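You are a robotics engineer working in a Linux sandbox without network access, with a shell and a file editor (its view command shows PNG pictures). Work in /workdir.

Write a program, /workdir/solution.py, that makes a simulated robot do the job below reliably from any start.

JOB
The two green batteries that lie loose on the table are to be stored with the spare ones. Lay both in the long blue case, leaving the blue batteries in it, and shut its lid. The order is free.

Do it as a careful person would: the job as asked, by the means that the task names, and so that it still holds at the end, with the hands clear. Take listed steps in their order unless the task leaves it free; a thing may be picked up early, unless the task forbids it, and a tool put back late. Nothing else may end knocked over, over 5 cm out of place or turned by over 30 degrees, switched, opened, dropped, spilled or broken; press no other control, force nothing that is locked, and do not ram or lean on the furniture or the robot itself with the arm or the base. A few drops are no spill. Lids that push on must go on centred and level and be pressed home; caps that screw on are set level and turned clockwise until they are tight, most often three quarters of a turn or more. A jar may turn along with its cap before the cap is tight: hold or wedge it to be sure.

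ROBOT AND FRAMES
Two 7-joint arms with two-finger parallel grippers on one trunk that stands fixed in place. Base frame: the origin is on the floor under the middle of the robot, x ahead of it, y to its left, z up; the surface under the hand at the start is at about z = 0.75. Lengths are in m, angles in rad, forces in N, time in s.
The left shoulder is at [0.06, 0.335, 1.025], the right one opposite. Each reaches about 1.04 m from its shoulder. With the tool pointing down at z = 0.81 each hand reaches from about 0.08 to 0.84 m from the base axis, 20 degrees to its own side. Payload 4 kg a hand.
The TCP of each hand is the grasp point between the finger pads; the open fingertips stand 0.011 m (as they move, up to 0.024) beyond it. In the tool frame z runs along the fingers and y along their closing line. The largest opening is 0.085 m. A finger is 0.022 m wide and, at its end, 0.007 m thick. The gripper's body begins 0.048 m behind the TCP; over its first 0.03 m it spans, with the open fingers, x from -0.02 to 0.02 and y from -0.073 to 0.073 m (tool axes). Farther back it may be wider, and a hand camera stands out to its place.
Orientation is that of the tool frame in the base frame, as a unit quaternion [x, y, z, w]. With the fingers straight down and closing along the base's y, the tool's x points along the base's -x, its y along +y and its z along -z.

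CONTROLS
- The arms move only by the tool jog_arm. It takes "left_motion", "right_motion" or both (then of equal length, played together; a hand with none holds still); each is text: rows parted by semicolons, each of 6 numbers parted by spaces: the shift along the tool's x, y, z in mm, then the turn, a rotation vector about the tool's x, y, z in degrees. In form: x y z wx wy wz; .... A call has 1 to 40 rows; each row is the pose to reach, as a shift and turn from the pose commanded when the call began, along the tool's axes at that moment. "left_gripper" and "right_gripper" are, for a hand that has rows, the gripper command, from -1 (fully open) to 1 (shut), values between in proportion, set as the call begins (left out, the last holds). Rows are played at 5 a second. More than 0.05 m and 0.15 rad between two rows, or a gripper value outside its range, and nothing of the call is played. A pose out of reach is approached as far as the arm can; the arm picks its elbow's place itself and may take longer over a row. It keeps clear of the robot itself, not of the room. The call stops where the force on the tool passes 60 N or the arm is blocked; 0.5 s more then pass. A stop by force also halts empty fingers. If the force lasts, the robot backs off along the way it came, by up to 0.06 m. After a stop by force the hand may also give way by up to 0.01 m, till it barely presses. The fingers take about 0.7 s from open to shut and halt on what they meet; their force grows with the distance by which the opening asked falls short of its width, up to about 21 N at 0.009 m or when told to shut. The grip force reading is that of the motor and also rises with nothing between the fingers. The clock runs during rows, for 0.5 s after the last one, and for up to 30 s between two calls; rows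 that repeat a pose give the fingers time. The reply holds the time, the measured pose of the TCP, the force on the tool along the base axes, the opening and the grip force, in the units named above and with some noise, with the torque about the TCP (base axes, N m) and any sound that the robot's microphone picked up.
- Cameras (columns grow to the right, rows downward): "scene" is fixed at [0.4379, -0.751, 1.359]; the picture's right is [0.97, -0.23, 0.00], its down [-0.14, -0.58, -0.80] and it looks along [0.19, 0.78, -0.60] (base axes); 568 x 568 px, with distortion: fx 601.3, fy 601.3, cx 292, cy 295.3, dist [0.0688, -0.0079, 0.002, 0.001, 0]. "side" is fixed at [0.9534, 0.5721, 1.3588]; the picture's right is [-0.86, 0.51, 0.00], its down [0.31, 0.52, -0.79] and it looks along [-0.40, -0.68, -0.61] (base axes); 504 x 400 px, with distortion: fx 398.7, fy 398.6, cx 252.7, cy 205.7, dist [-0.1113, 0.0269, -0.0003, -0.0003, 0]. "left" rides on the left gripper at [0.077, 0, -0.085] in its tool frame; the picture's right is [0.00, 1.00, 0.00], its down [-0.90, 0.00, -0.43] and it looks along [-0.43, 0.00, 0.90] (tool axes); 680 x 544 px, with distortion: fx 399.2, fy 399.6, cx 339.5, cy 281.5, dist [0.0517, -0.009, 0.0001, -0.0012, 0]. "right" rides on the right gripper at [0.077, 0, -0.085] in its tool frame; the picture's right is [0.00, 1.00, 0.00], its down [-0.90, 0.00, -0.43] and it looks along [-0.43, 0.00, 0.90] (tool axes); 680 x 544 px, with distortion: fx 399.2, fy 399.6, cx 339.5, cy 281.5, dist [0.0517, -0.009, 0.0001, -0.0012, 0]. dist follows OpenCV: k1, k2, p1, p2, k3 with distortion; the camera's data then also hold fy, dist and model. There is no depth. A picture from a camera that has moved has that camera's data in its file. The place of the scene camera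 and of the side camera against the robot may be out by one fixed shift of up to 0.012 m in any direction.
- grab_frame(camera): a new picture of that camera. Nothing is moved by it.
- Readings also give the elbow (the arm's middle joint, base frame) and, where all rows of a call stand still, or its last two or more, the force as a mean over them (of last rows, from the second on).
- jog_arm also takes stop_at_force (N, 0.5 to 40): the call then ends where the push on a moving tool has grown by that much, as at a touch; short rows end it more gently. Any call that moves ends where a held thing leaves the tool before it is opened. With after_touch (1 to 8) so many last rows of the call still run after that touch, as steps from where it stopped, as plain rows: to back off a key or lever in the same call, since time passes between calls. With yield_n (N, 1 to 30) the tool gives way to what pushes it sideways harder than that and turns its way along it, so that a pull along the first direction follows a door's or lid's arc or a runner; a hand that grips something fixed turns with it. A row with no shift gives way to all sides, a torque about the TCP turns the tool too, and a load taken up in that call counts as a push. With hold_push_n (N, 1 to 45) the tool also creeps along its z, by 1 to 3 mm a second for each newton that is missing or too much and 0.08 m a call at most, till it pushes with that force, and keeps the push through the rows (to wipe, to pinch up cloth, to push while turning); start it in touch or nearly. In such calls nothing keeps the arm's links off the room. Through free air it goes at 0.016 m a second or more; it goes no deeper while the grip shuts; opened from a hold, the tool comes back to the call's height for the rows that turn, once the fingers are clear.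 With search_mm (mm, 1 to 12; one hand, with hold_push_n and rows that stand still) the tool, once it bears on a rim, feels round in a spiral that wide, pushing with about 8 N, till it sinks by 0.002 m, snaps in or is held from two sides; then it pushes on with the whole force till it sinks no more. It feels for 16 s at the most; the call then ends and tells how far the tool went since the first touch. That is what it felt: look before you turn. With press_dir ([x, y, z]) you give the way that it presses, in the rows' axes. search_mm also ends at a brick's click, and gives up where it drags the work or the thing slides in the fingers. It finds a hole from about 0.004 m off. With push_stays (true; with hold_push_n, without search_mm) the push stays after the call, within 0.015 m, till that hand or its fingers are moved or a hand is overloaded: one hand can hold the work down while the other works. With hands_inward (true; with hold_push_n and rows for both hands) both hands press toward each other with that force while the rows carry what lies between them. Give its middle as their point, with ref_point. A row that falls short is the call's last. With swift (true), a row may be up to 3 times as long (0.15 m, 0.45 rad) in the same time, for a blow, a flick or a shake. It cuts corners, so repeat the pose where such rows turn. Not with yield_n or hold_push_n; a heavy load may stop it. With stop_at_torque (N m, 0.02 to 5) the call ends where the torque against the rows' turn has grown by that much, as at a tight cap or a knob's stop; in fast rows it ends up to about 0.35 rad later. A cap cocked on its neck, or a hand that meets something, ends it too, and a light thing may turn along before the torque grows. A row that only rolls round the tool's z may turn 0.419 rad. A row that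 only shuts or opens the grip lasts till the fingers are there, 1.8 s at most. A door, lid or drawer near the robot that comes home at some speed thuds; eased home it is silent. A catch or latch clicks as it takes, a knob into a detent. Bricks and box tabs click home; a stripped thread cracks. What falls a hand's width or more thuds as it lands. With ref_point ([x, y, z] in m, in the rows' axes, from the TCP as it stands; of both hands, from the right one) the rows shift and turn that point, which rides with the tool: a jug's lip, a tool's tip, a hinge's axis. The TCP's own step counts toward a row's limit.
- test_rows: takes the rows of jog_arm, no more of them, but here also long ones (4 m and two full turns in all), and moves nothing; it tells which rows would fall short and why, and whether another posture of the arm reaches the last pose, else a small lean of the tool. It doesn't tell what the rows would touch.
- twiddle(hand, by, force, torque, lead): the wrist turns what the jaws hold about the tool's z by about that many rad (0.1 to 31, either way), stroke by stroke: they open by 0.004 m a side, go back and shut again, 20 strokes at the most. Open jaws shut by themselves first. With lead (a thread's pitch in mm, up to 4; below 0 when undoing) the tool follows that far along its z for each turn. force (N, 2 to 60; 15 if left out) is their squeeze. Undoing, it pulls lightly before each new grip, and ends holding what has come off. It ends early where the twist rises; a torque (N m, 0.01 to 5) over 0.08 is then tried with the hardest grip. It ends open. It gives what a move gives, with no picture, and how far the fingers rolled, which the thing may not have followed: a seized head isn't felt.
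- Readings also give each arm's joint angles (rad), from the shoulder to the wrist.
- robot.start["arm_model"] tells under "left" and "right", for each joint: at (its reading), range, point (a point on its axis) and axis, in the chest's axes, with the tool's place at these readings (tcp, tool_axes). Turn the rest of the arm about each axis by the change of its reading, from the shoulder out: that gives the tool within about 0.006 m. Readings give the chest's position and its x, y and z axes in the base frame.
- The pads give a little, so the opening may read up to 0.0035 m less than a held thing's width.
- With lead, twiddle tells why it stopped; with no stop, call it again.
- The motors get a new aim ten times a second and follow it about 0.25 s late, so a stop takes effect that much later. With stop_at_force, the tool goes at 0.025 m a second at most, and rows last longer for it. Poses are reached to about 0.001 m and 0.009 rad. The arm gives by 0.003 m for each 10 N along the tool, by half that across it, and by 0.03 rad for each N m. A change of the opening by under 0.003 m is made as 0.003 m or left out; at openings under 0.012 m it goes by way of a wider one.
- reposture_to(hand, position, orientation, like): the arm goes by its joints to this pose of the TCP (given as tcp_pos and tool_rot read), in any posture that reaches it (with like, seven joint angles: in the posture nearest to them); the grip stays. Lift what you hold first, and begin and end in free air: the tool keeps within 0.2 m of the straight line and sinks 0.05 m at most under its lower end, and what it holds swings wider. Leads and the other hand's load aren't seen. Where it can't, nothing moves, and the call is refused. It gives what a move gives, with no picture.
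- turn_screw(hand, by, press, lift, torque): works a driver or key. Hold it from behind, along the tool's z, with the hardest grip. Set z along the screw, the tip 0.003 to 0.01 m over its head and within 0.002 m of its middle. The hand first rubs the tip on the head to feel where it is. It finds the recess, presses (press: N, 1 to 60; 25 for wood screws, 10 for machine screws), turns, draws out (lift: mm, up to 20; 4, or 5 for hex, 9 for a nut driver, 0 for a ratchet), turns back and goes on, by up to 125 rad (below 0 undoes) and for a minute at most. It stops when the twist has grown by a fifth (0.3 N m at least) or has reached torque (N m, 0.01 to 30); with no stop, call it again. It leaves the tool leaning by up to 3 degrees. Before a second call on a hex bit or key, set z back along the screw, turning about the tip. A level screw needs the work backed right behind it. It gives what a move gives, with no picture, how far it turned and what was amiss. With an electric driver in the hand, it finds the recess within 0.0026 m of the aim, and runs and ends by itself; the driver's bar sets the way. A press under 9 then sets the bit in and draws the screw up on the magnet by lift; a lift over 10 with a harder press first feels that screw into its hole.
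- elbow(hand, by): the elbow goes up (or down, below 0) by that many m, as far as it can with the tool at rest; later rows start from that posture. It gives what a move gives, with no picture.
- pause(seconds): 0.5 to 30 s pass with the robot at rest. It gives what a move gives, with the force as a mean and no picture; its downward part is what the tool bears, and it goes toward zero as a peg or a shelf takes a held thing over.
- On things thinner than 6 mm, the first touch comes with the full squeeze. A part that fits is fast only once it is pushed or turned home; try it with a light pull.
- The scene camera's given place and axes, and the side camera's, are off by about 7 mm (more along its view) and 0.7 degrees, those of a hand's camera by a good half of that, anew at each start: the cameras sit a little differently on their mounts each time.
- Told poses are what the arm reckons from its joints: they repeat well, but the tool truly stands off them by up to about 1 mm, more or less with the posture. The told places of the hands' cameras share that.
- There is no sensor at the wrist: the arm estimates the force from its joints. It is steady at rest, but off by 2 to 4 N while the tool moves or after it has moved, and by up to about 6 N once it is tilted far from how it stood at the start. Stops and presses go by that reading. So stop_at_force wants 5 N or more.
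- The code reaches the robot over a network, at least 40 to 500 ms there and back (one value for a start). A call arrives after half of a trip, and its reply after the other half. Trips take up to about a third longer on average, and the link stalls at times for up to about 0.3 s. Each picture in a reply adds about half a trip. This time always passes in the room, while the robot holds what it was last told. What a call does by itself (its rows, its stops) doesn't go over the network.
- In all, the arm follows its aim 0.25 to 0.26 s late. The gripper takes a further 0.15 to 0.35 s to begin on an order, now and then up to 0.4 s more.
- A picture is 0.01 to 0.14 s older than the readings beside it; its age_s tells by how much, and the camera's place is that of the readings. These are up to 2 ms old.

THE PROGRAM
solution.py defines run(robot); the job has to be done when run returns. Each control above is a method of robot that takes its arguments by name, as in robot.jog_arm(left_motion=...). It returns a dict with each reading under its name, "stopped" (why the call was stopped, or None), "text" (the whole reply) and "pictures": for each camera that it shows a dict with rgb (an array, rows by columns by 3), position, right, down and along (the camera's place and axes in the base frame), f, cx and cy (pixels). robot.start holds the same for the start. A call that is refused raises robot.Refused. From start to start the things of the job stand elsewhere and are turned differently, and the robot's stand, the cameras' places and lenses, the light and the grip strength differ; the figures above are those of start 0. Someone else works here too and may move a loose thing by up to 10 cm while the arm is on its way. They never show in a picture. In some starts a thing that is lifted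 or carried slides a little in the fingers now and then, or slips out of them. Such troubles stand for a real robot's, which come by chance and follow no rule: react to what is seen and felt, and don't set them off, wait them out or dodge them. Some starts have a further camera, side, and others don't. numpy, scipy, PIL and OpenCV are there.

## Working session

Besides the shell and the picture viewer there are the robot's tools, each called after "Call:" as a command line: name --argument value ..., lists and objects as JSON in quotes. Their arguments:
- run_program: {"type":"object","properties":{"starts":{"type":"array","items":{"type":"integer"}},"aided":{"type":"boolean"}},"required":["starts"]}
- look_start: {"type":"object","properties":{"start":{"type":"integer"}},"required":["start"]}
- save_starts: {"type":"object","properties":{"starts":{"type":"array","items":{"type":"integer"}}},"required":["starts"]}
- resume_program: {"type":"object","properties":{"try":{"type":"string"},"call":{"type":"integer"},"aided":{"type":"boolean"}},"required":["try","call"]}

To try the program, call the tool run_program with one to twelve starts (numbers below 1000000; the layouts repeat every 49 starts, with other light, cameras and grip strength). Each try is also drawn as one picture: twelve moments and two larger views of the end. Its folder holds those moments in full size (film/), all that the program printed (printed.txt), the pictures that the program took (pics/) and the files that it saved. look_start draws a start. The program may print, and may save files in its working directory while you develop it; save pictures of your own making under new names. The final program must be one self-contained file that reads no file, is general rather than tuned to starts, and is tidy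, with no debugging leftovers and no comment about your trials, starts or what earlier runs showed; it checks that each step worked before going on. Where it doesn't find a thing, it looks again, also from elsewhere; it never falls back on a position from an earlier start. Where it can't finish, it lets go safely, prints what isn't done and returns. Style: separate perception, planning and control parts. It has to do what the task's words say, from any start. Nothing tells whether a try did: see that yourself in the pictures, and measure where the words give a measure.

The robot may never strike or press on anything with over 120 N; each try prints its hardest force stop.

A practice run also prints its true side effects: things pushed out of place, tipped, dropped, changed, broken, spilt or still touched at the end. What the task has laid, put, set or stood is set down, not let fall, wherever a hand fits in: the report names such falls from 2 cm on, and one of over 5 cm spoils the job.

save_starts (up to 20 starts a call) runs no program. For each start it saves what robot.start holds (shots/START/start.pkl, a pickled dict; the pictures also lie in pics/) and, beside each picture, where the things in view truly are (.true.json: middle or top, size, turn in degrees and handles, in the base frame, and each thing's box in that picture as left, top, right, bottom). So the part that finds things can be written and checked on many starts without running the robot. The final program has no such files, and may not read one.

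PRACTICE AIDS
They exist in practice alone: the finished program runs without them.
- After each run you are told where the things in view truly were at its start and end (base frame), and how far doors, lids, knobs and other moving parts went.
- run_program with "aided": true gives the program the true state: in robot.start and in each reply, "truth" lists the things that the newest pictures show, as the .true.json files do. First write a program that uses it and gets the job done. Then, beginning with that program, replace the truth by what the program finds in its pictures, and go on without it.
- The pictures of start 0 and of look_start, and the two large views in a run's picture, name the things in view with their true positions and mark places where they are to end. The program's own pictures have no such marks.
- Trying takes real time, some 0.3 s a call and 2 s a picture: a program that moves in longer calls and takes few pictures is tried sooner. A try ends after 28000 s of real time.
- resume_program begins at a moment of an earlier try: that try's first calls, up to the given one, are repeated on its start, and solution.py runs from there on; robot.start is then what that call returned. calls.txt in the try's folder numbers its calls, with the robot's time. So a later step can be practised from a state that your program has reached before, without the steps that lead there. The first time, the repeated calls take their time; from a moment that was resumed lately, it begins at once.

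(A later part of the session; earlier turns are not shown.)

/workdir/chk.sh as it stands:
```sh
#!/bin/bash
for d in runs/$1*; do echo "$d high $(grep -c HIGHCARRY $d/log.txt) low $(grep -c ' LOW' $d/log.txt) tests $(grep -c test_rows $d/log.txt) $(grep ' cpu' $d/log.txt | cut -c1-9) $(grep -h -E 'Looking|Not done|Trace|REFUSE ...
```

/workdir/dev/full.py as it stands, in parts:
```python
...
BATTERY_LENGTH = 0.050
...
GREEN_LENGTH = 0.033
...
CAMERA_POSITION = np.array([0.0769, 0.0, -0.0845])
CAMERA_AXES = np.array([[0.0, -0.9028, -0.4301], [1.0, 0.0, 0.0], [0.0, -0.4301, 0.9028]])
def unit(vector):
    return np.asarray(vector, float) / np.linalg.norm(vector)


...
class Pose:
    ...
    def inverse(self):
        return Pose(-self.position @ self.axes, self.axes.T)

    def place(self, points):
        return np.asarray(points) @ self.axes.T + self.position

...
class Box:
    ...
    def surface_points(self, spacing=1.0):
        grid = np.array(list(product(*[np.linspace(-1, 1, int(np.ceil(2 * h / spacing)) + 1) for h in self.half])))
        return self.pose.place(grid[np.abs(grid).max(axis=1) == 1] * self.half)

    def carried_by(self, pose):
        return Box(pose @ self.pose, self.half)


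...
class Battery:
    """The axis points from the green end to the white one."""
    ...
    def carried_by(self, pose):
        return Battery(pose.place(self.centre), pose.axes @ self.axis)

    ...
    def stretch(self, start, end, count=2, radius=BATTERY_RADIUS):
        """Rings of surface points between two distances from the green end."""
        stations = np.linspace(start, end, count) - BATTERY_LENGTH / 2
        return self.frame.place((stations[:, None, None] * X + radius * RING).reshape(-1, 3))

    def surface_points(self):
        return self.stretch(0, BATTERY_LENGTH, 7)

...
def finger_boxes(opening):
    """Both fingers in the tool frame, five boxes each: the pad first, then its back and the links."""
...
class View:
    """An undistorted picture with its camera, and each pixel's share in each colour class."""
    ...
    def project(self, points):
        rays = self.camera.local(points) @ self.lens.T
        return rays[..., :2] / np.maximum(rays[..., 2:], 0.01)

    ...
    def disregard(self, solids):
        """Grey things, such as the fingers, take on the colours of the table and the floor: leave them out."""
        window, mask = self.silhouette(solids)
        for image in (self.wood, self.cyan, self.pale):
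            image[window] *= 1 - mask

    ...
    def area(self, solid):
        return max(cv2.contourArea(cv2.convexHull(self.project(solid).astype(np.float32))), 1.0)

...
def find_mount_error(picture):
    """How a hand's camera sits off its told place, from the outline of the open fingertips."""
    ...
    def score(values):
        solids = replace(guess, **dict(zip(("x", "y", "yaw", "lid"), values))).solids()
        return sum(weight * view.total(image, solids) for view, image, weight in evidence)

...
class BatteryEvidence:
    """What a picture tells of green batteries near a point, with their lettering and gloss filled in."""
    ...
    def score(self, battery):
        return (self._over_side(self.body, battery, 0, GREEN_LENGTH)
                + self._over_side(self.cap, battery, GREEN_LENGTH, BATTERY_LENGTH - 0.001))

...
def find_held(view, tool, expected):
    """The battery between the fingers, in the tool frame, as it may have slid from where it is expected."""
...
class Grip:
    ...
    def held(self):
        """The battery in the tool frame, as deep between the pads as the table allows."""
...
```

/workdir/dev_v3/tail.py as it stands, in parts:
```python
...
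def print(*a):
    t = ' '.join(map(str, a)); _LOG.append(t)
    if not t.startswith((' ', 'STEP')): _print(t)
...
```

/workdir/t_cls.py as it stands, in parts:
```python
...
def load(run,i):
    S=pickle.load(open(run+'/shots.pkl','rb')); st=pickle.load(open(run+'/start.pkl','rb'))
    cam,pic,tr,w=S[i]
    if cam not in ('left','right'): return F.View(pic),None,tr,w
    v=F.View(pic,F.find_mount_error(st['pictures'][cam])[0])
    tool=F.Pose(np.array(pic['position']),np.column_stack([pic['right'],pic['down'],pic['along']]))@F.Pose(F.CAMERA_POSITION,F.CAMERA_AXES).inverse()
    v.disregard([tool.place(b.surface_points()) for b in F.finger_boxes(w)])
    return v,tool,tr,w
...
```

Call:
run_program --starts '[49014,49016,49017,49018,49025,49026,49027,49028,49029,49030,49031,49032]'

```text
start 49014: the program ran to its end; ended at 159 s after 81 calls; force stops 0; side effects: none; picture: runs/021_start49014/film.png
truly, at the start (base frame, m): remote battery middle [0.831, -0.139, 0.757], turned -149.0 degrees; blue case top [0.671, 0.043, 0.754], turned -64.0 degrees; remote battery middle [0.817, 0.088, 0.757], turned -64.0 degrees; blue case lid middle [0.703, 0.059, 0.809], turned to 79.9 degrees (shut 0.0, open 95.0); new battery middle [0.624, 0.093, 0.761], turned -62.0 degrees; new battery middle [0.639, 0.098, 0.761], turned -65.0 degrees; new battery middle [0.657, 0.101, 0.761], turned 120.0 degrees; blue case middle [0.671, 0.043, 0.76], turned -64.0 degrees
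truly, at the end (base frame, m): remote battery middle [0.697, -0.01, 0.761], turned -154.0 degrees; blue case top [0.671, 0.043, 0.754], turned -64.0 degrees; remote battery middle [0.677, 0.03, 0.761], turned 26.0 degrees; blue case lid middle [0.67, 0.042, 0.775], turned to -0.0 degrees (shut 0.0, open 95.0)
truly, parts that move: blue case lid turns from 0 (shut) to 95 (open) degrees: 79.9 at the start, -0 to 79.9 on the way, -0 at the end; test button slides from 0 (shut) to 3 (open) mm: -0 at the start, -0 to -0 on the way, -0 at the end; pink case lid turns from 0 (shut) to 95 (open) degrees: -0 at the start, -0 to -0 on the way, -0 at the end
Done: both green batteries lie in the case and its lid is shut.

start 49016: the program ran to its end; ended at 176 s after 77 calls; force stops 0; side effects: none; picture: runs/021_start49016/film.png
truly, at the start (base frame, m): remote battery middle [0.643, -0.163, 0.757], turned 10.0 degrees; blue case top [0.797, 0.113, 0.754], turned 178.0 degrees; remote battery middle [0.642, -0.047, 0.757], turned 161.0 degrees; blue case lid middle [0.796, 0.077, 0.809], turned to 79.9 degrees (shut 0.0, open 95.0); blue case middle [0.797, 0.113, 0.76], turned 178.0 degrees; new battery middle [0.864, 0.131, 0.761], turned -180.0 degrees
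truly, at the end (base frame, m): remote battery middle [0.759, 0.133, 0.761], turned -1.0 degrees; blue case top [0.797, 0.113, 0.754], turned 178.0 degrees; remote battery middle [0.772, 0.111, 0.761], turned -166.0 degrees; blue case lid middle [0.797, 0.114, 0.775], turned to -0.0 degrees (shut 0.0, open 95.0)
truly, parts that move: blue case lid turns from 0 (shut) to 95 (open) degrees: 79.9 at the start, -0 to 79.9 on the way, -0 at the end; tester cradle spring slides from 0 (shut) to 6 (open) mm: -0 at the start, -0 to -0 on the way, -0 at the end; test button slides from 0 (shut) to 3 (open) mm: -0 at the start, -0 to -0 on the way, -0 at the end; pink case lid turns from 0 (shut) to 95 (open) degrees: -0 at the start, -0 to -0 on the way, -0 at the end
Done: both green batteries lie in the case and its lid is shut.

start 49017: the program ran to its end; ended at 155 s after 77 calls; force stops 0; side effects: none; picture: runs/021_start49017/film.png
truly, at the start (base frame, m): remote battery middle [0.868, -0.178, 0.757], turned 56.0 degrees; blue case top [0.67, -0.171, 0.754], turned -97.0 degrees; remote battery middle [0.787, -0.005, 0.757], turned -91.0 degrees; blue case lid middle [0.706, -0.175, 0.809], turned to 79.9 degrees (shut 0.0, open 95.0); new battery middle [0.658, -0.103, 0.761], turned -95.0 degrees; new battery middle [0.673, -0.107, 0.761], turned -98.0 degrees; new battery middle [0.69, -0.115, 0.761], turned 87.0 degrees; blue case middle [0.67, -0.171, 0.76], turned -97.0 degrees
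truly, at the end (base frame, m): remote battery middle [0.65, -0.208, 0.761], turned 84.0 degrees; blue case top [0.67, -0.171, 0.754], turned -97.0 degrees; remote battery middle [0.674, -0.211, 0.761], turned -96.0 degrees; blue case lid middle [0.669, -0.171, 0.775], turned to -0.0 degrees (shut 0.0, open 95.0)
truly, parts that move: blue case lid turns from 0 (shut) to 95 (open) degrees: 79.9 at the start, -0 to 79.9 on the way, -0 at the end; test button slides from 0 (shut) to 3 (open) mm: -0 at the start, -0 to -0 on the way, -0 at the end; pink case lid turns from 0 (shut) to 95 (open) degrees: -0 at the start, -0 to -0 on the way, -0 at the end; tester cradle spring slides from 0 (shut) to 6 (open) mm: -0 at the start, -0 to -0 on the way, -0 at the end
Done: both green batteries lie in the case and its lid is shut.

start 49018: the program ran to its end; ended at 164 s after 81 calls; force stops 0; side effects: none; picture: runs/021_start49018/film.png
truly, at the start (base frame, m): remote battery middle [0.668, -0.276, 0.757], turned -177.0 degrees; blue case top [0.722, 0.072, 0.754], turned -159.0 degrees; remote battery middle [0.748, 0.189, 0.757], turned -59.0 degrees; blue case lid middle [0.735, 0.038, 0.809], turned to 79.9 degrees (shut 0.0, open 95.0); blue case middle [0.722, 0.072, 0.76], turned -159.0 degrees; new battery middle [0.776, 0.115, 0.761], turned -157.0 degrees; new battery middle [0.78, 0.099, 0.761], turned -160.0 degrees; new battery middle [0.781, 0.081, 0.761], turned 25.0 degrees
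truly, at the end (base frame, m): remote battery middle [0.703, 0.058, 0.761], turned -160.0 degrees; blue case top [0.722, 0.073, 0.754], turned -159.0 degrees; remote battery middle [0.698, 0.081, 0.761], turned -158.0 degrees; blue case lid middle [0.722, 0.073, 0.775], turned to -0.0 degrees (shut 0.0, open 95.0)
truly, parts that move: blue case lid turns from 0 (shut) to 95 (open) degrees: 79.9 at the start, -0 to 79.9 on the way, -0 at the end; pink case lid turns from 0 (shut) to 95 (open) degrees: -0 at the start, -0 to -0 on the way, -0 at the end
Done: both green batteries lie in the case and its lid is shut.

start 49025: the program ran to its end; ended at 212 s after 107 calls; force stops 0; side effects: none; picture: runs/021_start49025/film.png
truly, at the start (base frame, m): remote battery middle [0.646, -0.314, 0.757], turned -18.0 degrees; blue case top [0.593, -0.159, 0.754], turned 48.0 degrees; remote battery middle [0.78, 0.218, 0.757], turned -125.0 degrees; blue case lid middle [0.566, -0.135, 0.809], turned to 79.9 degrees (shut 0.0, open 95.0); new battery middle [0.553, -0.209, 0.761], turned 47.0 degrees; new battery middle [0.564, -0.222, 0.761], turned 50.0 degrees; new battery middle [0.544, -0.194, 0.761], turned -128.0 degrees; blue case middle [0.593, -0.159, 0.76], turned 48.0 degrees
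truly, at the end (base frame, m): remote battery middle [0.623, -0.148, 0.761], turned -132.0 degrees; blue case top [0.594, -0.159, 0.754], turned 48.0 degrees; remote battery middle [0.594, -0.131, 0.761], turned -132.0 degrees; blue case lid middle [0.594, -0.16, 0.775], turned to -0.0 degrees (shut 0.0, open 95.0); new battery middle [0.564, -0.222, 0.761], turned 50.0 degrees
truly, parts that move: blue case lid turns from 0 (shut) to 95 (open) degrees: 79.9 at the start, -0 to 79.9 on the way, -0 at the end; test button slides from 0 (shut) to 3 (open) mm: -0 at the start, -0 to -0 on the way, -0 at the end; pink case lid turns from 0 (shut) to 95 (open) degrees: -0 at the start, -0 to -0 on the way, -0 at the end
Done: both green batteries lie in the case and its lid is shut.

start 49026: the program ran to its end; ended at 206 s after 98 calls; force stops 0; side effects: none; picture: runs/021_start49026/film.png
truly, at the start (base frame, m): remote battery middle [0.615, -0.129, 0.757], turned -69.0 degrees; blue case top [0.72, 0.009, 0.754], turned -78.0 degrees; remote battery middle [0.731, 0.379, 0.757], turned 57.0 degrees; blue case lid middle [0.755, 0.016, 0.809], turned to 79.9 degrees (shut 0.0, open 95.0); new battery middle [0.687, 0.069, 0.761], turned -76.0 degrees; new battery middle [0.703, 0.071, 0.761], turned -79.0 degrees; new battery middle [0.721, 0.068, 0.761], turned 106.0 degrees; blue case middle [0.72, 0.009, 0.76], turned -78.0 degrees
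truly, at the end (base frame, m): remote battery middle [0.722, -0.035, 0.761], turned 102.0 degrees; blue case top [0.72, 0.009, 0.754], turned -78.0 degrees; remote battery middle [0.746, -0.005, 0.761], turned 102.0 degrees; blue case lid middle [0.719, 0.009, 0.775], turned to -0.0 degrees (shut 0.0, open 95.0)
truly, parts that move: blue case lid turns from 0 (shut) to 95 (open) degrees: 79.9 at the start, -0 to 87.9 on the way, -0 at the end; pink case lid turns from 0 (shut) to 95 (open) degrees: -0 at the start, -0 to -0 on the way, -0 at the end
Done: both green batteries lie in the case and its lid is shut.

start 49027: the program ran to its end; ended at 140 s after 78 calls; force stops 0; side effects: none; picture: runs/021_start49027/film.png
truly, at the start (base frame, m): remote battery middle [0.644, 0.1, 0.757], turned -102.0 degrees; blue case top [0.547, 0.267, 0.754], turned 112.0 degrees; remote battery middle [0.883, 0.309, 0.757], turned 135.0 degrees; blue case lid middle [0.514, 0.253, 0.809], turned to 79.9 degrees (shut 0.0, open 95.0); new battery middle [0.557, 0.208, 0.761], turned -64.0 degrees; blue case middle [0.547, 0.267, 0.76], turned 112.0 degrees; new battery middle [0.575, 0.209, 0.761], turned 111.0 degrees; new battery middle [0.591, 0.214, 0.761], turned 114.0 degrees
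truly, at the end (base frame, m): remote battery middle [0.549, 0.301, 0.761], turned -68.0 degrees; blue case top [0.548, 0.267, 0.754], turned 112.0 degrees; remote battery middle [0.53, 0.29, 0.761], turned -67.0 degrees; blue case lid middle [0.548, 0.267, 0.775], turned to -0.0 degrees (shut 0.0, open 95.0); blue case middle [0.548, 0.267, 0.76], turned 112.0 degrees
truly, parts that move: blue case lid turns from 0 (shut) to 95 (open) degrees: 79.9 at the start, -0 to 79.9 on the way, -0 at the end; reverse button slides from 0 (shut) to 2 (open) mm: -0 at the start, -0 to -0 on the way, -0 at the end; forward button slides from 0 (shut) to 2 (open) mm: -0 at the start, -0 to -0 on the way, -0 at the end; pink case lid turns from 0 (shut) to 95 (open) degrees: -0 at the start, -0 to -0 on the way, -0 at the end; clear case lid turns from 0 (shut) to 95 (open) degrees: -0 at the start, -0 to -0 on the way, -0 at the end
Done: both green batteries lie in the case and its lid is shut.

start 49028: the program ran to its end; ended at 181 s after 92 calls; force stops 0; side effects: none; picture: runs/021_start49028/film.png
truly, at the start (base frame, m): remote battery middle [0.685, -0.145, 0.757], turned 96.0 degrees; blue case top [0.614, 0.051, 0.754], turned 73.0 degrees; remote battery middle [0.615, 0.212, 0.757], turned 137.0 degrees; blue case lid middle [0.58, 0.062, 0.809], turned to 79.9 degrees (shut 0.0, open 95.0); new battery middle [0.599, -0.011, 0.761], turned 72.0 degrees; new battery middle [0.614, -0.018, 0.761], turned 75.0 degrees; new battery middle [0.585, -0.001, 0.761], turned -103.0 degrees; blue case middle [0.614, 0.051, 0.76], turned 73.0 degrees
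truly, at the end (base frame, m): remote battery middle [0.607, 0.098, 0.761], turned 73.0 degrees; blue case top [0.615, 0.051, 0.754], turned 73.0 degrees; remote battery middle [0.639, 0.088, 0.761], turned 72.0 degrees; blue case lid middle [0.616, 0.05, 0.775], turned to -0.0 degrees (shut 0.0, open 95.0)
truly, parts that move: blue case lid turns from 0 (shut) to 95 (open) degrees: 79.9 at the start, -0 to 93.2 on the way, -0 at the end; pink case lid turns from 0 (shut) to 95 (open) degrees: -0 at the start, -0 to -0 on the way, -0 at the end; tester cradle spring slides from 0 (shut) to 6 (open) mm: -0 at the start, -0 to -0 on the way, -0 at the end; test button slides from 0 (shut) to 3 (open) mm: -0 at the start, -0 to -0 on the way, -0 at the end
Done: both green batteries lie in the case and its lid is shut.

start 49029: the program ran to its end; ended at 146 s after 86 calls; force stops 0; side effects: none; picture: runs/021_start49029/film.png
truly, at the start (base frame, m): remote battery middle [0.664, -0.091, 0.757], turned -23.0 degrees; blue case top [0.812, 0.02, 0.754], turned -37.0 degrees; remote battery middle [0.543, 0.209, 0.757], turned 22.0 degrees; blue case lid middle [0.834, 0.049, 0.809], turned to 79.9 degrees (shut 0.0, open 95.0); new battery middle [0.758, 0.055, 0.761], turned -38.0 degrees; new battery middle [0.747, 0.043, 0.761], turned -35.0 degrees; new battery middle [0.773, 0.065, 0.761], turned 147.0 degrees; plush bee middle [0.867, 0.467, 0.778]; remote control middle [0.762, 0.59, 0.763], turned -86.0 degrees; reverse button middle [0.797, 0.583, 0.777], slid to -0.0 (shut 0.0, open 0.002); blue case middle [0.812, 0.02, 0.76], turned -37.0 degrees
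truly, at the end (base frame, m): remote battery middle [0.82, -0.003, 0.761], turned -37.0 degrees; blue case top [0.812, 0.02, 0.754], turned -37.0 degrees; remote battery middle [0.84, 0.015, 0.761], turned -37.0 degrees; blue case lid middle [0.812, 0.019, 0.775], turned to -0.0 degrees (shut 0.0, open 95.0)
truly, parts that move: blue case lid turns from 0 (shut) to 95 (open) degrees: 79.9 at the start, -0 to 79.9 on the way, -0 at the end; reverse button slides from 0 (shut) to 2 (open) mm: -0 at the start, -0 to -0 on the way, -0 at the end; tester cradle spring slides from 0 (shut) to 6 (open) mm: -0 at the start, -0 to -0 on the way, -0 at the end; pink case lid turns from 0 (shut) to 95 (open) degrees: -0 at the start, -0 to -0 on the way, -0 at the end
Done: both green batteries lie in the case and its lid is shut.

start 49030: the program ran to its end; ended at 133 s after 77 calls; force stops 0; side effects: none; picture: runs/021_start49030/film.png
truly, at the start (base frame, m): remote battery middle [0.641, -0.186, 0.757], turned 6.0 degrees; blue case top [0.732, 0.083, 0.754], turned -81.0 degrees; remote battery middle [0.717, 0.233, 0.757], turned -109.0 degrees; blue case lid middle [0.768, 0.089, 0.809], turned to 79.9 degrees (shut 0.0, open 95.0); new battery middle [0.701, 0.145, 0.761], turned -79.0 degrees; new battery middle [0.718, 0.145, 0.761], turned -82.0 degrees; new battery middle [0.735, 0.142, 0.761], turned 103.0 degrees; blue case middle [0.732, 0.083, 0.76], turned -81.0 degrees
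truly, at the end (base frame, m): remote battery middle [0.719, 0.058, 0.761], turned 99.0 degrees; blue case top [0.732, 0.083, 0.754], turned -81.0 degrees; remote battery middle [0.744, 0.061, 0.761], turned -81.0 degrees; blue case lid middle [0.731, 0.083, 0.775], turned to -0.0 degrees (shut 0.0, open 95.0)
truly, parts that move: blue case lid turns from 0 (shut) to 95 (open) degrees: 79.9 at the start, -0 to 79.9 on the way, -0 at the end
Done: both green batteries lie in the case and its lid is shut.

start 49031: the program ran to its end; ended at 318 s after 144 calls; force stops 0; side effects: none; picture: runs/021_start49031/film.png
truly, at the start (base frame, m): remote battery middle [0.658, 0.016, 0.757], turned -77.0 degrees; blue case top [0.824, 0.078, 0.754], turned 35.0 degrees; remote battery middle [0.598, 0.123, 0.757], turned -48.0 degrees; blue case lid middle [0.803, 0.108, 0.809], turned to 79.9 degrees (shut 0.0, open 95.0); new battery middle [0.769, 0.055, 0.761], turned -141.0 degrees; new battery middle [0.774, 0.038, 0.761], turned 34.0 degrees; new battery middle [0.782, 0.024, 0.761], turned 37.0 degrees; blue case middle [0.824, 0.078, 0.76], turned 35.0 degrees
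truly, at the end (base frame, m): remote battery middle [0.854, 0.1, 0.761], turned -53.0 degrees; blue case top [0.825, 0.078, 0.754], turned 35.0 degrees; remote battery middle [0.843, 0.091, 0.761], turned 127.0 degrees; blue case lid middle [0.825, 0.077, 0.775], turned to -0.0 degrees (shut 0.0, open 95.0)
truly, parts that move: blue case lid turns from 0 (shut) to 95 (open) degrees: 79.9 at the start, -0 to 90 on the way, -0 at the end; pink case lid turns from 0 (shut) to 95 (open) degrees: -0 at the start, -0 to -0 on the way, -0 at the end
Looking again, as the left hand was stopped on its way.
Looking again, as the battery has slipped out of the fingers.
Done: both green batteries lie in the case and its lid is shut.

start 49032: the program ran to its end; ended at 177 s after 80 calls; force stops 0; side effects: none; picture: runs/021_start49032/film.png
truly, at the start (base frame, m): remote battery middle [0.683, -0.24, 0.757], turned -128.0 degrees; blue case top [0.584, 0.11, 0.754], turned -174.0 degrees; remote battery middle [0.782, 0.332, 0.757], turned -3.0 degrees; blue case lid middle [0.588, 0.074, 0.809], turned to 79.9 degrees (shut 0.0, open 95.0); new battery middle [0.647, 0.137, 0.761], turned -172.0 degrees; blue case middle [0.584, 0.11, 0.76], turned -174.0 degrees; new battery middle [0.647, 0.121, 0.761], turned -175.0 degrees; new battery middle [0.643, 0.103, 0.761], turned 10.0 degrees; notebook middle [0.78, -0.43, 0.756], turned -6.0 degrees
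truly, at the end (base frame, m): remote battery middle [0.54, 0.116, 0.761], turned 6.0 degrees; blue case top [0.585, 0.11, 0.754], turned -174.0 degrees; remote battery middle [0.544, 0.089, 0.761], turned -173.0 degrees; blue case lid middle [0.585, 0.111, 0.775], turned to -0.0 degrees (shut 0.0, open 95.0)
truly, parts that move: blue case lid turns from 0 (shut) to 95 (open) degrees: 79.9 at the start, -0 to 79.9 on the way, -0 at the end; pink case lid turns from 0 (shut) to 95 (open) degrees: -0 at the start, -0 to -0 on the way, -0 at the end; tester cradle spring slides from 0 (shut) to 6 (open) mm: -0 at the start, -0 to -0 on the way, -0 at the end; clear case lid turns from 0 (shut) to 95 (open) degrees: -0 at the start, -0 to -0 on the way, -0 at the end
Done: both green batteries lie in the case and its lid is shut.
```

```bash
cd /workdir && ./chk.sh 021; cut -c1-230 runs/021_start49031/log.txt | sed -n 1,175p; tail -n 14 plan_all.txt | cut -c1-250
```

```text
runs/021_start49014 high 0 low 2 tests 2  cpu 8.22 
runs/021_start49016 high 0 low 2 tests 2  cpu 10.1 
runs/021_start49017 high 0 low 2 tests 2  cpu 7.48 
runs/021_start49018 high 0 low 2 tests 2  cpu 10.6 
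runs/021_start49025 high 0 low 3 tests 3  cpu 24.1 
runs/021_start49026 high 0 low 2 tests 2  cpu 14.1 
runs/021_start49027 high 0 low 2 tests 2  cpu 10.2 
runs/021_start49028 high 0 low 2 tests 2  cpu 18.5 
runs/021_start49029 high 0 low 2 tests 2  cpu 11.3 
runs/021_start49030 high 0 low 2 tests 2  cpu 8.46 
runs/021_start49031 high 1 low 4 tests 4  cpu 35.7 Looking again, as the left hand was stopped on its way.|Looking again, as the battery has slipped out of the fingers.|
runs/021_start49032 high 0 low 2 tests 2  cpu 16.3 
 find_case: 0.8306 0.0837 y35.0 lid 80.0 (0.4s)
 find_batteries: ['[0.599  0.1279 0.757 ] y-51 m1.00', '[0.6583 0.0193 0.757 ] y-78 m1.00'] (0.1s)
 find_batteries: ['[0.6005 0.1196 0.757 ] y-48 m1.00'] (0.1s)
 find_batteries: ['[0.5962 0.1251 0.757 ] y-50 m1.00', '[0.6559 0.0185 0.757 ] y-77 m1.00'] (0.1s)
 find_batteries: ['[0.602  0.1355 0.757 ] y-47 m1.00', '[0.663  0.0259 0.757 ] y-76 m1.00'] (0.1s)
STEP stored 0 loose ['[0.5962 0.1251 0.757 ] y-50', '[0.6559 0.0185 0.757 ] y-77'] inspected False carrier None
  #1 t8.4 repo l [0.3199, 0.4603, 1.0547] F[2.0, 0.3, 0.8] w0.0853 q[-0.5, -0.0, 0.0, 1.9, 0.0, 1.3, 0.5]  
  #2 t9.7 jog_ l [0.3201, 0.4602, 1.0545] F[1.9, 0.2, 0.8] w0.0853 q[-0.5, -0.0, 0.0, 1.9, 0.0, 1.3, 0.5]  
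  #3 t19.5 repo r [0.7991, 0.0353, 0.95] F[0.5, -0.3, -0.1] w0.0853 q[0.4, 1.0, -0.1, 0.7, -0.0, 1.0, -0.5]  
  #4 t20.9 jog_ r [0.7986, 0.0349, 0.8996] F[1.0, -1.0, 0.4] w0.0853 q[0.4, 1.0, -0.1, 0.8, -0.0, 0.8, -0.5]  
  #5 shot 0 right 
 note_case 0.8233 0.0789 y35.2 lid 78.5 m0.99
 find_batteries: [] (0.0s)
STEP stored 0 loose ['[0.5962 0.1251 0.757 ] y-50', '[0.6559 0.0185 0.757 ] y-77'] inspected True carrier None
  #6 shot 1 scene 
 watch 0.034 usual 0.020
 plan_transfer: None (3.6s)
 plan_push: left cost 0.7 goal [0.8147 0.0566 0.8486] tilt 24 reach 0.686 (0.1s)
 home_in left cost 0.7 goal [0.8147 0.0566 0.8486] tilt 24 reach 0.686 
  #7 t27.8 jog_ r [0.7982, 0.0351, 0.9495] F[0.7, -1.3, 0.1] w0.0853 q[0.4, 1.0, -0.1, 0.7, -0.0, 1.0, -0.5]  
  #8 t32.1 repo r [0.3193, -0.46, 1.0548] F[2.1, 0.9, -0.2] w0.0853 q[-0.4, -0.0, 0.1, 1.9, 0.0, 1.3, 0.5]  
  #9 t33.4 jog_ r [0.32, -0.4598, 1.0549] F[2.2, 1.1, -0.5] w0.0853 q[-0.4, -0.0, 0.1, 1.9, 0.0, 1.3, 0.5]  
  #10 t37.6 repo l [0.8061, 0.0602, 0.9501] F[2.8, -1.0, 0.4] w0.0853 q[0.3, 1.0, -0.0, 0.6, 0.0, 1.1, 0.1]  
  #11 t39.5 jog_ l [0.8059, 0.0602, 0.9002] F[2.3, -1.4, 0.4] w0.0 q[0.3, 1.0, -0.0, 0.7, -0.0, 1.0, 0.1]  
  #12 shot 2 left 
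 note_case 0.8243 0.0784 y35.9 lid 78.5 m0.98
  #13 t41.5 jog_ l [0.8073, 0.0598, 0.9002] F[1.5, -1.0, 0.9] w0.0 q[0.3, 1.0, -0.0, 0.7, -0.0, 1.0, 0.1]  
  #14 t42.8 jog_ l [0.8162, 0.0556, 0.8769] F[2.9, 0.5, 1.2] w0.0 q[0.3, 1.1, -0.0, 0.7, -0.0, 0.9, 0.1]  
  #15 shot 3 left 
 note_case 0.8236 0.0789 y35.5 lid 78.5 m0.99
  #16 t46.8 jog_ l [0.8151, 0.0564, 0.8479] F[0.3, -1.3, 3.3] w0.0 q[0.3, 1.1, -0.0, 0.7, -0.0, 0.9, 0.1]  
  #17 t50.0 jog_ l [0.7984, 0.0888, 0.8586] F[2.4, -0.9, -0.3] w0.0 q[0.3, 1.0, -0.1, 0.9, -0.0, 0.8, 0.1]  
  #18 t51.6 jog_ l [0.8155, 0.056, 0.8483] F[-0.5, 1.1, 0.4] w0.0 q[0.3, 1.1, -0.0, 0.7, -0.0, 0.9, 0.1]  
  #19 t53.1 jog_ l [0.8158, 0.0562, 0.8763] F[-0.4, 1.0, -0.8] w0.0 q[0.3, 1.1, -0.0, 0.7, -0.0, 0.9, 0.1]  
  #20 t54.5 jog_ l [0.8069, 0.0606, 0.9007] F[1.2, 1.9, 2.0] w0.0 q[0.3, 1.0, -0.0, 0.7, 0.0, 1.0, 0.1]  
STEP stored 0 loose ['[0.5962 0.1251 0.757 ] y-50', '[0.6559 0.0185 0.757 ] y-77'] inspected False carrier None
  #21 t56.0 jog_ l [0.8062, 0.0607, 0.9498] F[1.8, 0.8, 1.5] w0.0 q[0.3, 1.0, -0.0, 0.6, -0.0, 1.1, 0.1]  
  #22 t60.3 repo l [0.3195, 0.4601, 1.0553] F[2.2, -1.0, 1.5] w0.0 q[-0.3, -0.0, 0.1, 1.9, 0.0, 1.3, 0.5]  
  #23 t62.5 jog_ l [0.32, 0.4599, 1.0552] F[2.1, -0.9, 1.5] w0.0853 q[-0.3, -0.0, 0.1, 1.9, 0.0, 1.3, 0.5]  
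  #24 t66.6 repo r [0.792, 0.0306, 0.9496] F[0.1, -0.7, 0.6] w0.0853 q[0.4, 1.0, -0.0, 0.7, -0.1, 0.9, -0.5]  
  #25 t68.0 jog_ r [0.7925, 0.03, 0.9] F[0.9, -1.1, 0.9] w0.0853 q[0.4, 1.0, -0.1, 0.8, -0.0, 0.8, -0.5]  
  #26 shot 4 right 
 note_case 0.8236 0.0789 y35.2 lid 89.1 m0.99
 find_batteries: [] (0.0s)
STEP stored 0 loose ['[0.5962 0.1251 0.757 ] y-50', '[0.6559 0.0185 0.757 ] y-77'] inspected True carrier None
  #27 shot 5 scene 
 watch 0.037 usual 0.020
 plan_transfer: pitch -10 ends False over 0.0 limit 6.7 left cost 0.5 goal [0.5985 0.1224 0.7772] tilt 10 reach 0.628 (5.9s)
 home_in left cost 0.5 goal [0.5985 0.1224 0.7772] tilt 10 reach 0.628 
  #28 t77.1 jog_ r [0.7918, 0.0302, 0.95] F[0.2, -0.2, -0.9] w0.0853 q[0.4, 1.0, -0.1, 0.7, -0.0, 0.9, -0.5]  
  #29 t81.1 repo r [0.3198, -0.4599, 1.0545] F[2.8, 0.6, 0.1] w0.0853 q[-0.4, -0.0, 0.1, 1.9, 0.0, 1.3, 0.5]  
  #30 t82.3 jog_ r [0.3201, -0.4597, 1.0545] F[3.0, 0.7, 0.2] w0.0853 q[-0.4, -0.0, 0.1, 1.9, 0.0, 1.3, 0.5]  
  #31 t86.2 repo l [0.6088, 0.1091, 0.9501] F[0.0, 1.1, 2.1] w0.0853 q[0.4, 0.9, -0.0, 0.8, 0.1, 1.6, 0.4]  
  #32 t87.6 jog_ l [0.6092, 0.1096, 0.9005] F[1.6, -0.7, 2.2] w0.0344 q[0.4, 0.9, -0.0, 0.9, 0.1, 1.5, 0.4]  
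  #33 shot 6 left 
 find_batteries: ['[0.5987 0.1223 0.757 ] y-49 m0.96'] (0.1s)
  #34 t89.7 jog_ l [0.6118, 0.1071, 0.8997] F[0.8, 0.0, 2.4] w0.0344 q[0.4, 0.9, -0.0, 0.9, 0.1, 1.5, 0.4]  
  #35 t91.8 jog_ l [0.6008, 0.1201, 0.8053] F[0.0, 1.1, 2.3] w0.0344 q[0.4, 1.0, -0.0, 1.1, 0.1, 1.2, 0.4]  
  #36 shot 7 left 
 find_batteries: ['[0.5986 0.1225 0.757 ] y-48 m0.87'] (0.1s)
  #37 t95.9 jog_ l [0.6009, 0.1198, 0.7765] F[2.9, 0.3, 1.6] w0.0344 q[0.4, 1.0, 0.0, 1.1, 0.1, 1.2, 0.4]  
  #38 t97.6 jog_ l [0.6012, 0.1195, 0.7774] F[3.0, 0.4, 1.9] w0.0141 q[0.4, 1.0, 0.0, 1.1, 0.1, 1.2, 0.4]  
STEP stored 0 loose ['[0.6559 0.0185 0.757 ] y-77'] inspected True carrier left
  #39 t98.9 jog_ l [0.6009, 0.1197, 0.8061] F[0.6, -1.1, 0.3] w0.0141 q[0.4, 1.0, 0.0, 1.1, 0.1, 1.2, 0.4]  
  #40 shot 8 left 
 find_held: [ 0.3  0.  20.5] [ 0.98  0.   -0.17] world [0.5987 0.1222 0.7858] y-48 (0.0s)
  #41 test_rows every row is in reach
  #42 shot 9 scene 
 watch 0.024 usual 0.020
 home_in left cost 3.6 goal [0.8214 0.0781 0.7851] tilt 30 reach 0.709 LOW
  #43 t103.3 jog_ l [0.6001, 0.1199, 0.8144] F[1.1, -1.3, 0.2] w0.0141 q[0.4, 0.9, -0.0, 1.3, 0.0, 1.0, 0.4]  
  #44 t107.3 jog_ l [0.6399, 0.0403, 0.8138] F[0.7, -1.2, 0.5] w0.0141 q[0.6, 1.0, 0.3, 1.0, -0.3, 1.2, -0.9]  
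  #45 t111.3 jog_ l [0.6797, -0.0402, 0.8144] F[1.3, 0.0, -0.4] w0.0141 q[0.7, 1.1, 0.6, 0.8, -0.6, 1.2, -2.4]  
  #46 t114.3 jog_ l [0.8214, 0.079, 0.8124] F[0.0, 1.0, -1.0] w0.0141 q[0.7, 1.3, 0.8, 0.5, -0.4, 1.1, -2.5]  
  #47 shot 10 left 
 find_held: [-7.5  0.  20.5] [ 0.86  0.   -0.51] world [0.834  0.0777 0.7946] y136 (0.0s)
 note_case 0.8243 0.0792 y35.2 lid 89.1 m0.97
STEP stored 0 loose ['[0.6559 0.0185 0.757 ] y-77'] inspected True carrier left
  #48 shot 11 left 
 find_held: [-7.7  0.  20.5] [ 0.86  0.   -0.51] world [0.8341 0.0775 0.7946] y137 (0.0s)
  #49 test_rows every row is in reach
  #50 shot 12 scene 
 watch 0.031 usual 0.020
 home_in left cost 2.2 goal [ 0.57   -0.1054  0.7782] tilt 21 reach 0.606 LOW
  #51 t121.6 jog_ l [0.6798, -0.0402, 0.8218] F[0.0, 0.9, 0.3] w0.0141 q[0.7, 1.1, 0.6, 0.8, -0.6, 1.2, -2.4]  
  #52 t123.2 jog_ l [0.6398, -0.0594, 0.8217] F[3.2, 0.6, 0.4] w0.0141 q[0.7, 1.2, 0.6, 0.6, -0.5, 1.4, -2.3]  
  #53 t124.9 jog_ l [0.6002, -0.0797, 0.8219] F[2.0, 2.1, 0.9] w0.0141 q[0.8, 1.1, 0.5, 0.8, -0.5, 1.4, -2.0]  
  #54 t127.5 jog_ l [0.5703, -0.1057, 0.8055] F[1.9, 0.0, -0.5] w0.0141 q[0.7, 1.0, 0.3, 1.2, -0.7, 0.9, -1.7]  
  #55 shot 13 left 
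 find_held: [ 0.3  0.  25. ] [ 0.99  0.   -0.16] world [ 0.5705 -0.1144  0.782 ] y90 (0.0s)
STEP stored 0 loose ['[0.6559 0.0185 0.757 ] y-77'] inspected True carrier left
  #56 shot 14 left 
 find_held: [ 0.3  0.  25. ] [ 0.99  0.   -0.16] world [ 0.5705 -0.1144  0.782 ] y90 (0.0s)
  #57 shot 15 scene 
 watch 0.023 usual 0.020
 home_in left cost 3.1 goal [0.8236 0.0794 0.787 ] tilt 30 reach 0.713 HIGHCARRY
  #58 t131.8 jog_ l [0.5694, -0.0903, 0.8497] F[2.6, -2.2, -0.4] w0.0 q[0.7, 0.9, 0.3, 1.2, -0.7, 1.0, -1.7] stopped in row 4 (left hand): the held thing left the tool; the commanded pose is now the measured one {'stopped in row 4
Looking again, as the left hand was stopped on its way.
STEP stored 0 loose ['[0.6559 0.0185 0.757 ] y-77'] inspected False carrier left
Looking again, as the battery has slipped out of the fingers.
STEP stored 0 loose ['[0.6559 0.0185 0.757 ] y-77'] inspected False carrier None
  #59 t133.6 jog_ l [0.5702, -0.0721, 0.9002] F[0.6, -0.4, 0.3] w0.0 q[0.7, 0.8, 0.3, 1.2, -0.7, 1.1, -1.7]  
  #60 t135.1 jog_ l [0.57, -0.0714, 0.9498] F[0.8, 0.0, -0.3] w0.0 q[0.7, 0.8, 0.4, 1.1, -0.6, 1.2, -1.8]  
  #61 t142.1 repo l [0.7729, 0.0527, 0.9506] F[0.7, 0.2, 0.0] w0.0 q[0.5, 0.9, 0.0, 0.9, 0.3, 0.9, -0.0]  
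  #62 t143.6 jog_ l [0.7718, 0.0531, 0.9006] F[0.7, 0.6, 0.4] w0.0827 q[0.5, 0.9, 0.0, 1.0, 0.3, 0.8, -0.1]  
  #63 shot 16 left 
 note_case 0.8248 0.0782 y35.2 lid 90.3 m0.99
 find_batteries: [] (0.0s)
STEP stored 0 loose ['[0.6559 0.0185 0.757 ] y-77'] inspected True carrier None
  #64 shot 17 scene 
 watch 0.028 usual 0.020
 plan_transfer: pitch 10 ends False over 0.0 limit 6.6 right cost 0.5 goal [0.6567 0.015  0.7772] tilt 10 reach 0.678 (4.9s)
 home_in right cost 0.5 goal [0.6567 0.015  0.7772] tilt 10 reach 0.678 
  #65 t151.7 jog_ l [0.7721, 0.0521, 0.9506] F[0.5, 0.4, 1.1] w0.0853 q[0.5, 0.9, 0.0, 1.0, 0.3, 0.9, -0.0]  
  #66 t155.2 repo l [0.3198, 0.4604, 1.0551] F[3.7, -0.4, 1.1] w0.0853 q[-0.3, -0.0, 0.2, 1.9, 0.0, 1.3, 0.5]  
  #67 t156.4 jog_ l [0.3201, 0.4603, 1.055] F[3.5, -0.6, 1.3] w0.0853 q[-0.3, -0.0, 0.2, 1.9, 0.0, 1.3, 0.5]  
  #68 t161.0 repo r [0.6606, -0.0006, 0.9496] F[0.7, 0.4, 0.5] w0.0853 q[0.4, 1.0, -0.1, 0.5, -0.1, 1.6, 1.3]  
  #69 t162.8 jog_ r [0.6604, -0.0016, 0.8996] F[1.1, 1.2, -0.4] w0.0344 q[0.4, 1.0, -0.1, 0.7, -0.1, 1.4, 1.4]  
  #70 shot 18 right 
 find_batteries: ['[0.6576 0.015  0.757 ] y-77 m1.00'] (0.0s)
  #71 t164.8 jog_ r [0.6617, -0.0044, 0.8998] F[0.8, 0.9, -0.9] w0.0344 q[0.4, 1.0, -0.1, 0.7, -0.1, 1.4, 1.4]  
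  #72 t166.9 jog_ r [0.658, 0.0119, 0.8053] F[1.0, 0.8, 0.2] w0.0344 q[0.4, 1.1, -0.1, 0.8, -0.1, 1.2, 1.4]  
  #73 shot 19 right 
 find_batteries: ['[0.658  0.0156 0.757 ] y-78 m1.00'] (0.0s)
  #74 t170.9 jog_ r [0.6589, 0.0119, 0.7766] F[1.4, 0.2, 0.8] w0.0344 q[0.4, 1.2, -0.1, 0.8, -0.1, 1.2, 1.4]  
  #75 t172.7 jog_ r [0.6589, 0.0119, 0.7771] F[1.6, 0.3, 0.8] w0.0141 q[0.4, 1.2, -0.1, 0.8, -0.1, 1.2, 1.4]  
STEP stored 0 loose [] inspected True carrier right
  #76 t174.1 jog_ r [0.6586, 0.0119, 0.8057] F[0.8, -0.4, -0.7] w0.0141 q[0.4, 1.1, -0.1, 0.8, -0.1, 1.2, 1.4]  
  #77 shot 20 right 
 find_held: [-0.   0.  20.5] [-0.98  0.   -0.19] world [0.6578 0.0154 0.7855] y-77 (0.0s)
  #78 test_rows every row is in reach
  #79 shot 21 scene 
 watch 0.024 usual 0.020
 home_in right cost 4.0 goal [0.827  0.0782 0.7853] tilt 30 reach 0.720 LOW
  #80 t178.5 jog_ r [0.72, -0.04, 0.8142] F[0.4, 0.5, -1.2] w0.0141 q[0.4, 1.1, -0.0, 0.7, 0.0, 1.1, 1.4]  
  #81 t180.1 jog_ r [0.7203, -0.0397, 0.8142] F[0.8, 0.5, -0.7] w0.0141 q[0.4, 1.1, -0.1, 0.8, 0.1, 1.1, 1.6]  
  #82 t182.0 jog_ r [0.7196, -0.0404, 0.8141] F[0.6, -0.6, -0.9] w0.0141 q[0.4, 1.1, -0.1, 0.8, 0.1, 1.1, 1.8]  
  #83 t184.7 jog_ r [0.8273, 0.0781, 0.8122] F[-1.3, -0.8, -0.3] w0.0141 q[0.4, 1.3, -0.2, 0.4, 0.0, 0.9, 1.9]  
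  #84 shot 22 right 
 find_held: [-1.5  0.  20.5] [-0.99  0.   -0.11] world [0.8359 0.0839 0.7944] y-52 (0.0s)
 note_case 0.8256 0.0789 y34.8 lid 90.3 m0.98
  #85 t188.7 jog_ r [0.8269, 0.0801, 0.7853] F[0.4, -0.1, -0.4] w0.0141 q[0.4, 1.4, -0.2, 0.4, 0.0, 0.9, 1.9]  
  #86 t190.3 jog_ r [0.8269, 0.0802, 0.7851] F[0.4, -0.1, 0.0] w0.0221 q[0.4, 1.4, -0.2, 0.4, 0.0, 0.9, 1.9]  
  #87 t191.7 jog_ r [0.8269, 0.0797, 0.8136] F[0.3, -0.3, -1.6] w0.0221 q[0.4, 1.3, -0.2, 0.4, 0.0, 0.9, 1.9]  
  #88 t194.1 jog_ r [0.8115, 0.0264, 0.8993] F[0.2, -0.1, -0.6] w0.0221 q[0.3, 1.1, -0.2, 0.6, 0.0, 0.9, 1.9]  
STEP stored 0 loose [] inspected False carrier None
  #89 t195.5 jog_ r [0.8118, 0.026, 0.9504] F[0.7, -1.1, -1.5] w0.0221 q[0.3, 1.1, -0.2, 0.5, 0.0, 1.1, 1.9]  
  #90 t200.9 repo r [0.3202, -0.46, 1.0545] F[2.2, 1.4, 0.7] w0.0221 q[-0.4, -0.0, 0.1, 1.9, 0.0, 1.3, 0.5]  
  #91 t203.1 jog_ r [0.3205, -0.4599, 1.0545] F[2.1, 1.4, 0.7] w0.0853 q[-0.4, -0.0, 0.1, 1.9, 0.0, 1.3, 0.5]  
  #92 t207.2 repo l [0.7978, 0.0945, 0.9501] F[0.6, 1.0, 0.1] w0.0853 q[0.2, 0.9, -0.1, 0.8, -0.0, 1.0, 0.3]  
  #93 t208.7 jog_ l [0.7978, 0.0951, 0.9] F[0.4, -0.7, -0.1] w0.0853 q[0.2, 1.0, -0.1, 0.9, -0.0, 0.9, 0.3]  
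  #94 shot 23 left 
 note_case 0.8246 0.0789 y35.5 lid 89.8 m0.99
 find_batteries: ['[0.8543 0.1006 0.761 ] y-52 m1.00'] (0.0s)
STEP stored 1 loose [] inspected True carrier None
  #95 t211.0 jog_ l [0.7977, 0.0952, 0.9504] F[1.1, -0.1, 0.4] w0.0853 q[0.2, 0.9, -0.1, 0.8, -0.0, 1.0, 0.3]  
  #96 t214.9 repo l [0.3195, 0.4608, 1.055] F[2.6, -1.1, 0.8] w0.0853 q[-0.4, -0.0, 0.1, 1.9, 0.0, 1.3, 0.5]  
  #97 t216.2 jog_ l [0.3201, 0.4605, 1.0548] F[2.4, -1.2, 0.8] w0.0853 q[-0.4, -0.0, 0.1, 1.9, 0.0, 1.3, 0.5]  
  #98 shot 24 scene 
  #99 shot 25 side 
 find_batteries: ['[ 0.5987 -0.1367  0.757 ] y89 m1.00', '[0.8582 0.1027 0.761 ] y-54 m1.00'] (0.1s)
 find_batteries: ['[0.8614 0.1132 0.761 ] y-51 m1.00', '[ 0.6069 -0.1303  0.757 ] y89 m1.00'] (0.1s)
STEP stored 1 loose ['[ 0.6069 -0.1303  0.757 ] y89'] inspected True carrier None
  #100 shot 26 scene 
 watch 0.022 usual 0.020
 plan_transfer: pitch 10 ends False over 0.0 limit 6.8 right cost 0.4 goal [ 0.6068 -0.1338  0.7772] tilt 10 reach 0.567 (6.3s)
 home_in right cost 0.4 goal [ 0.6068 -0.1338  0.7772] tilt 10 reach 0.567 
  #101 t228.6 repo r [0.6063, -0.1498, 0.9496] F[1.3, 0.4, -0.1] w0.0853 q[0.2, 0.7, -0.1, 1.2, -0.1, 1.2, 1.3]  
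  #102 t230.5 jog_ r [0.6065, -0.15, 0.8993] F[-0.3, -0.1, -0.3] w0.034 q[0.2, 0.7, -0.1, 1.3, -0.1, 1.1, 1.3]  
  #103 shot 27 right 
 find_batteries: ['[ 0.6012 -0.1386  0.757 ] y87 m1.00'] (0.0s)
STEP stored 1 loose ['[ 0.6012 -0.1386  0.757 ] y87'] inspected True carrier None
  #104 shot 28 scene 
 watch 0.022 usual 0.020
 plan_transfer: pitch 10 ends False over 0.0 limit 6.8 right cost 0.4 goal [ 0.601  -0.1421  0.7772] tilt 10 reach 0.558 (6.2s)
62 OK E39 [l c0.9 t39] [l c1.0 t0] [ 44 -20] y180 d1 HIGH4 0.2s | E39 [r c0.7 t39] RELAY[r c1.1 t10] [-220 -122] y163 d0 low1 0.15m 55d 0.1s | E28 [l c0.4 t28] [l c2.0 t10] [20  4] y15 d0 low1 0.27m 63d 0.1s | push l c0.0 t0
63 OK E28 [l c0.7 t28] [l c0.7 t10] [ 24 -16] y180 d0 low1 0.53m 38d 0.3s | S30 [r c0.8 t30] RELAY[r c1.1 t30] [ 129 -175] y154 d1 low1 0.27m 174d 0.1s | E15 [r c0.1 t15] [r c1.6 t30] [32 16] y180 d2 low1 0.21m 71d 0.1s | push l c0.3 t12
69 OK S47 [l c3.6 t47] [l c2.5 t47] [4 0] y45 d1 low1 0.50m 134d 0.2s | S39 [r c1.6 t39] [r c1.8 t40] [60  0] y60 d2 HIGH4 0.2s | push l c0.7 t34
72 OK E0 [l c0.0 t0] RELAY[l c0.1 t0] [-241   28] y160 d1 low1 0.38m 2d 0.2s | S39 [r c1.1 t39] [r c2.3 t40] [8 0] y60 d2 low1 0.29m 163d 0.1s | S45+ [r c2.1 t45] [r c2.4 t40] [60  0] y60 d4 low1 0.26m 130d 0.1s | push l c0.3 t24
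85 OK OPEN l c0.3 t24 | E15 [l c0.1 t15] [l c1.6 t10] [ 44 -12] y0 d0 low1 0.35m 101d 0.2s | E28 [r c0.4 t28] RELAY[r c0.0 t0] [-84 200] y91 d1 low1 0.36m 92d 0.1s | E47 [l c1.0 t47] [l c3.7 t10] [48 16] y0 d5 low1 0.52m 146d 0.3s | push l c0.3 t24
88 OK S20 [l c0.8 t20] RELAY[l c1.9 t20] [-94 154] y175 d1 low1 0.38m 90d 0.1s | E0 [r c0.0 t0] [r c2.4 t10] [ 24 -16] y0 d5 low1 0.42m 185d 0.2s | OPEN r c0.2 t12 | E15 [r c0.1 t15] [r c2.1 t14] [24 12] y0 d5 low1 0.53m 82d 0.2s | push r c0.2 t12
91 OK S0 [l c0.4 t0] [l c1.5 t10] [60 -4] y90 d2 low2 0.36m 204d 0.3s | E0 [r c0.1 t0] RELAY[r c0.0 t0] [ 94 216] y47 d1 low1 0.35m 25d 0.1s | S0+ [l c1.2 t0] [l c2.2 t20] [16  0] y90 d5 low1 0.39m 157d 0.2s | push l c0.3 t24
95 OK E28 [l c0.4 t28] RELAY[l c0.0 t0] [-276  -58] y18 d1 low1 0.33m 108d 0.1s | S39 [r c1.1 t39] [r c1.9 t39] [4 0] y60 d1 low1 0.30m 114d 0.1s | S47 [r c1.4 t47] [r c1.7 t47] [52  0] y60 d1 low1 0.26m 159d 0.1s | push l c0.9 t34
96 OK E39 [l c0.7 t39] [l c1.5 t14] [ 28 -16] y180 d5 low1 0.68m 120d 0.4s | S20 [r c1.2 t20] RELAY[r c1.1 t22] [-183  146] y5 d2 low1 0.48m 164d 0.5s | E15 [r c0.1 t15] [r c1.6 t30] [28 16] y180 d2 low1 0.37m 50d 0.2s | push l c0.2 t12
{'carries': 225, 'low': 221, 'end': 128, 'relay': 29, 'opened': 21, 'cpu': 57.52410364151001, 'length': np.float64(77.50266541964078), 'turn': np.float64(477.7817567406853)}

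real	10m29.968s
user	16m34.075s
sys	0m2.878s
```

```bash
cd /workdir && cat > t_held.py <<'EOF'
import pickle,cv2,numpy as np,sys
exec(open('dev/full.py').read())
run='runs/021_start49031'
SH=pickle.load(open(run+'/shots.pkl','rb'));st=pickle.load(open(run+'/start.pkl','rb'))
err,q=find_mount_error(st['pictures']['left']);print(err.position,q)
ims=[]
for k in (8,10,13):
    cam,p,_,w=SH[k]
    v=View(p,err)
    camp=Pose(np.array(p['position']),np.column_stack([p['right'],p['down'],p['along']]))
    tool=camp@Pose(CAMERA_POSITION,CAMERA_AXES).inverse()
    v.disregard([tool.place(b.surface_points()) for b in finger_boxes(w)])
    exp=Battery(np.array([0.0003,0,0.0205]),unit([0.98,0,-0.17]))
    ev=BatteryEvidence(v,tool.place(exp.centre));area=v.area(exp.carried_by(tool).stretch(0,GREEN_LENGTH))
    got=find_held(v,tool,exp)
    im=np.ascontiguousarray(v.rgb.astype(np.uint8)[...,::-1]);im=cv2.resize(im,None,fx=3,fy=3,interpolation=cv2.INTER_CUBIC)
    for b,c in ((exp,(255,0,0)),(got,(0,0,255)),(Battery(exp.centre+0.0045*Z,exp.axis),(0,255,255))):
        print(k,(b.centre*1000).round(1),b.axis.round(2),round(ev.score(b.carried_by(tool))/area,3))
        for s in ((0,GREEN_LENGTH),(0,BATTERY_LENGTH)):
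            h=cv2.convexHull(((v.project(b.carried_by(tool).stretch(*s))+.5)*3).astype(np.int32));cv2.polylines(im,[h],True,c,1)
    ims.append(im[3*230:3*544,3*260:3*420])
cv2.imwrite('pics/held.png',np.hstack(ims))
EOF
python t_held.py
```

```text
[ 0.      -0.00225  0.00275] 0.7520024
8 [ 0.3  0.  20.5] [ 0.99  0.   -0.17] 0.832
8 [ 0.3  0.  20.5] [ 0.99  0.   -0.17] 0.832
8 [ 0.3  0.  25. ] [ 0.99  0.   -0.17] 0.614
10 [ 0.3  0.  20.5] [ 0.99  0.   -0.17] -0.25
10 [-5.   0.  20.5] [ 0.86  0.   -0.5 ] 0.026
10 [ 0.3  0.  25. ] [ 0.99  0.   -0.17] -0.202
13 [ 0.3  0.  20.5] [ 0.99  0.   -0.17] 0.474
13 [ 4.3  0.  21. ] [ 0.98  0.   -0.2 ] 0.824
13 [ 0.3  0.  25. ] [ 0.99  0.   -0.17] 0.783
```

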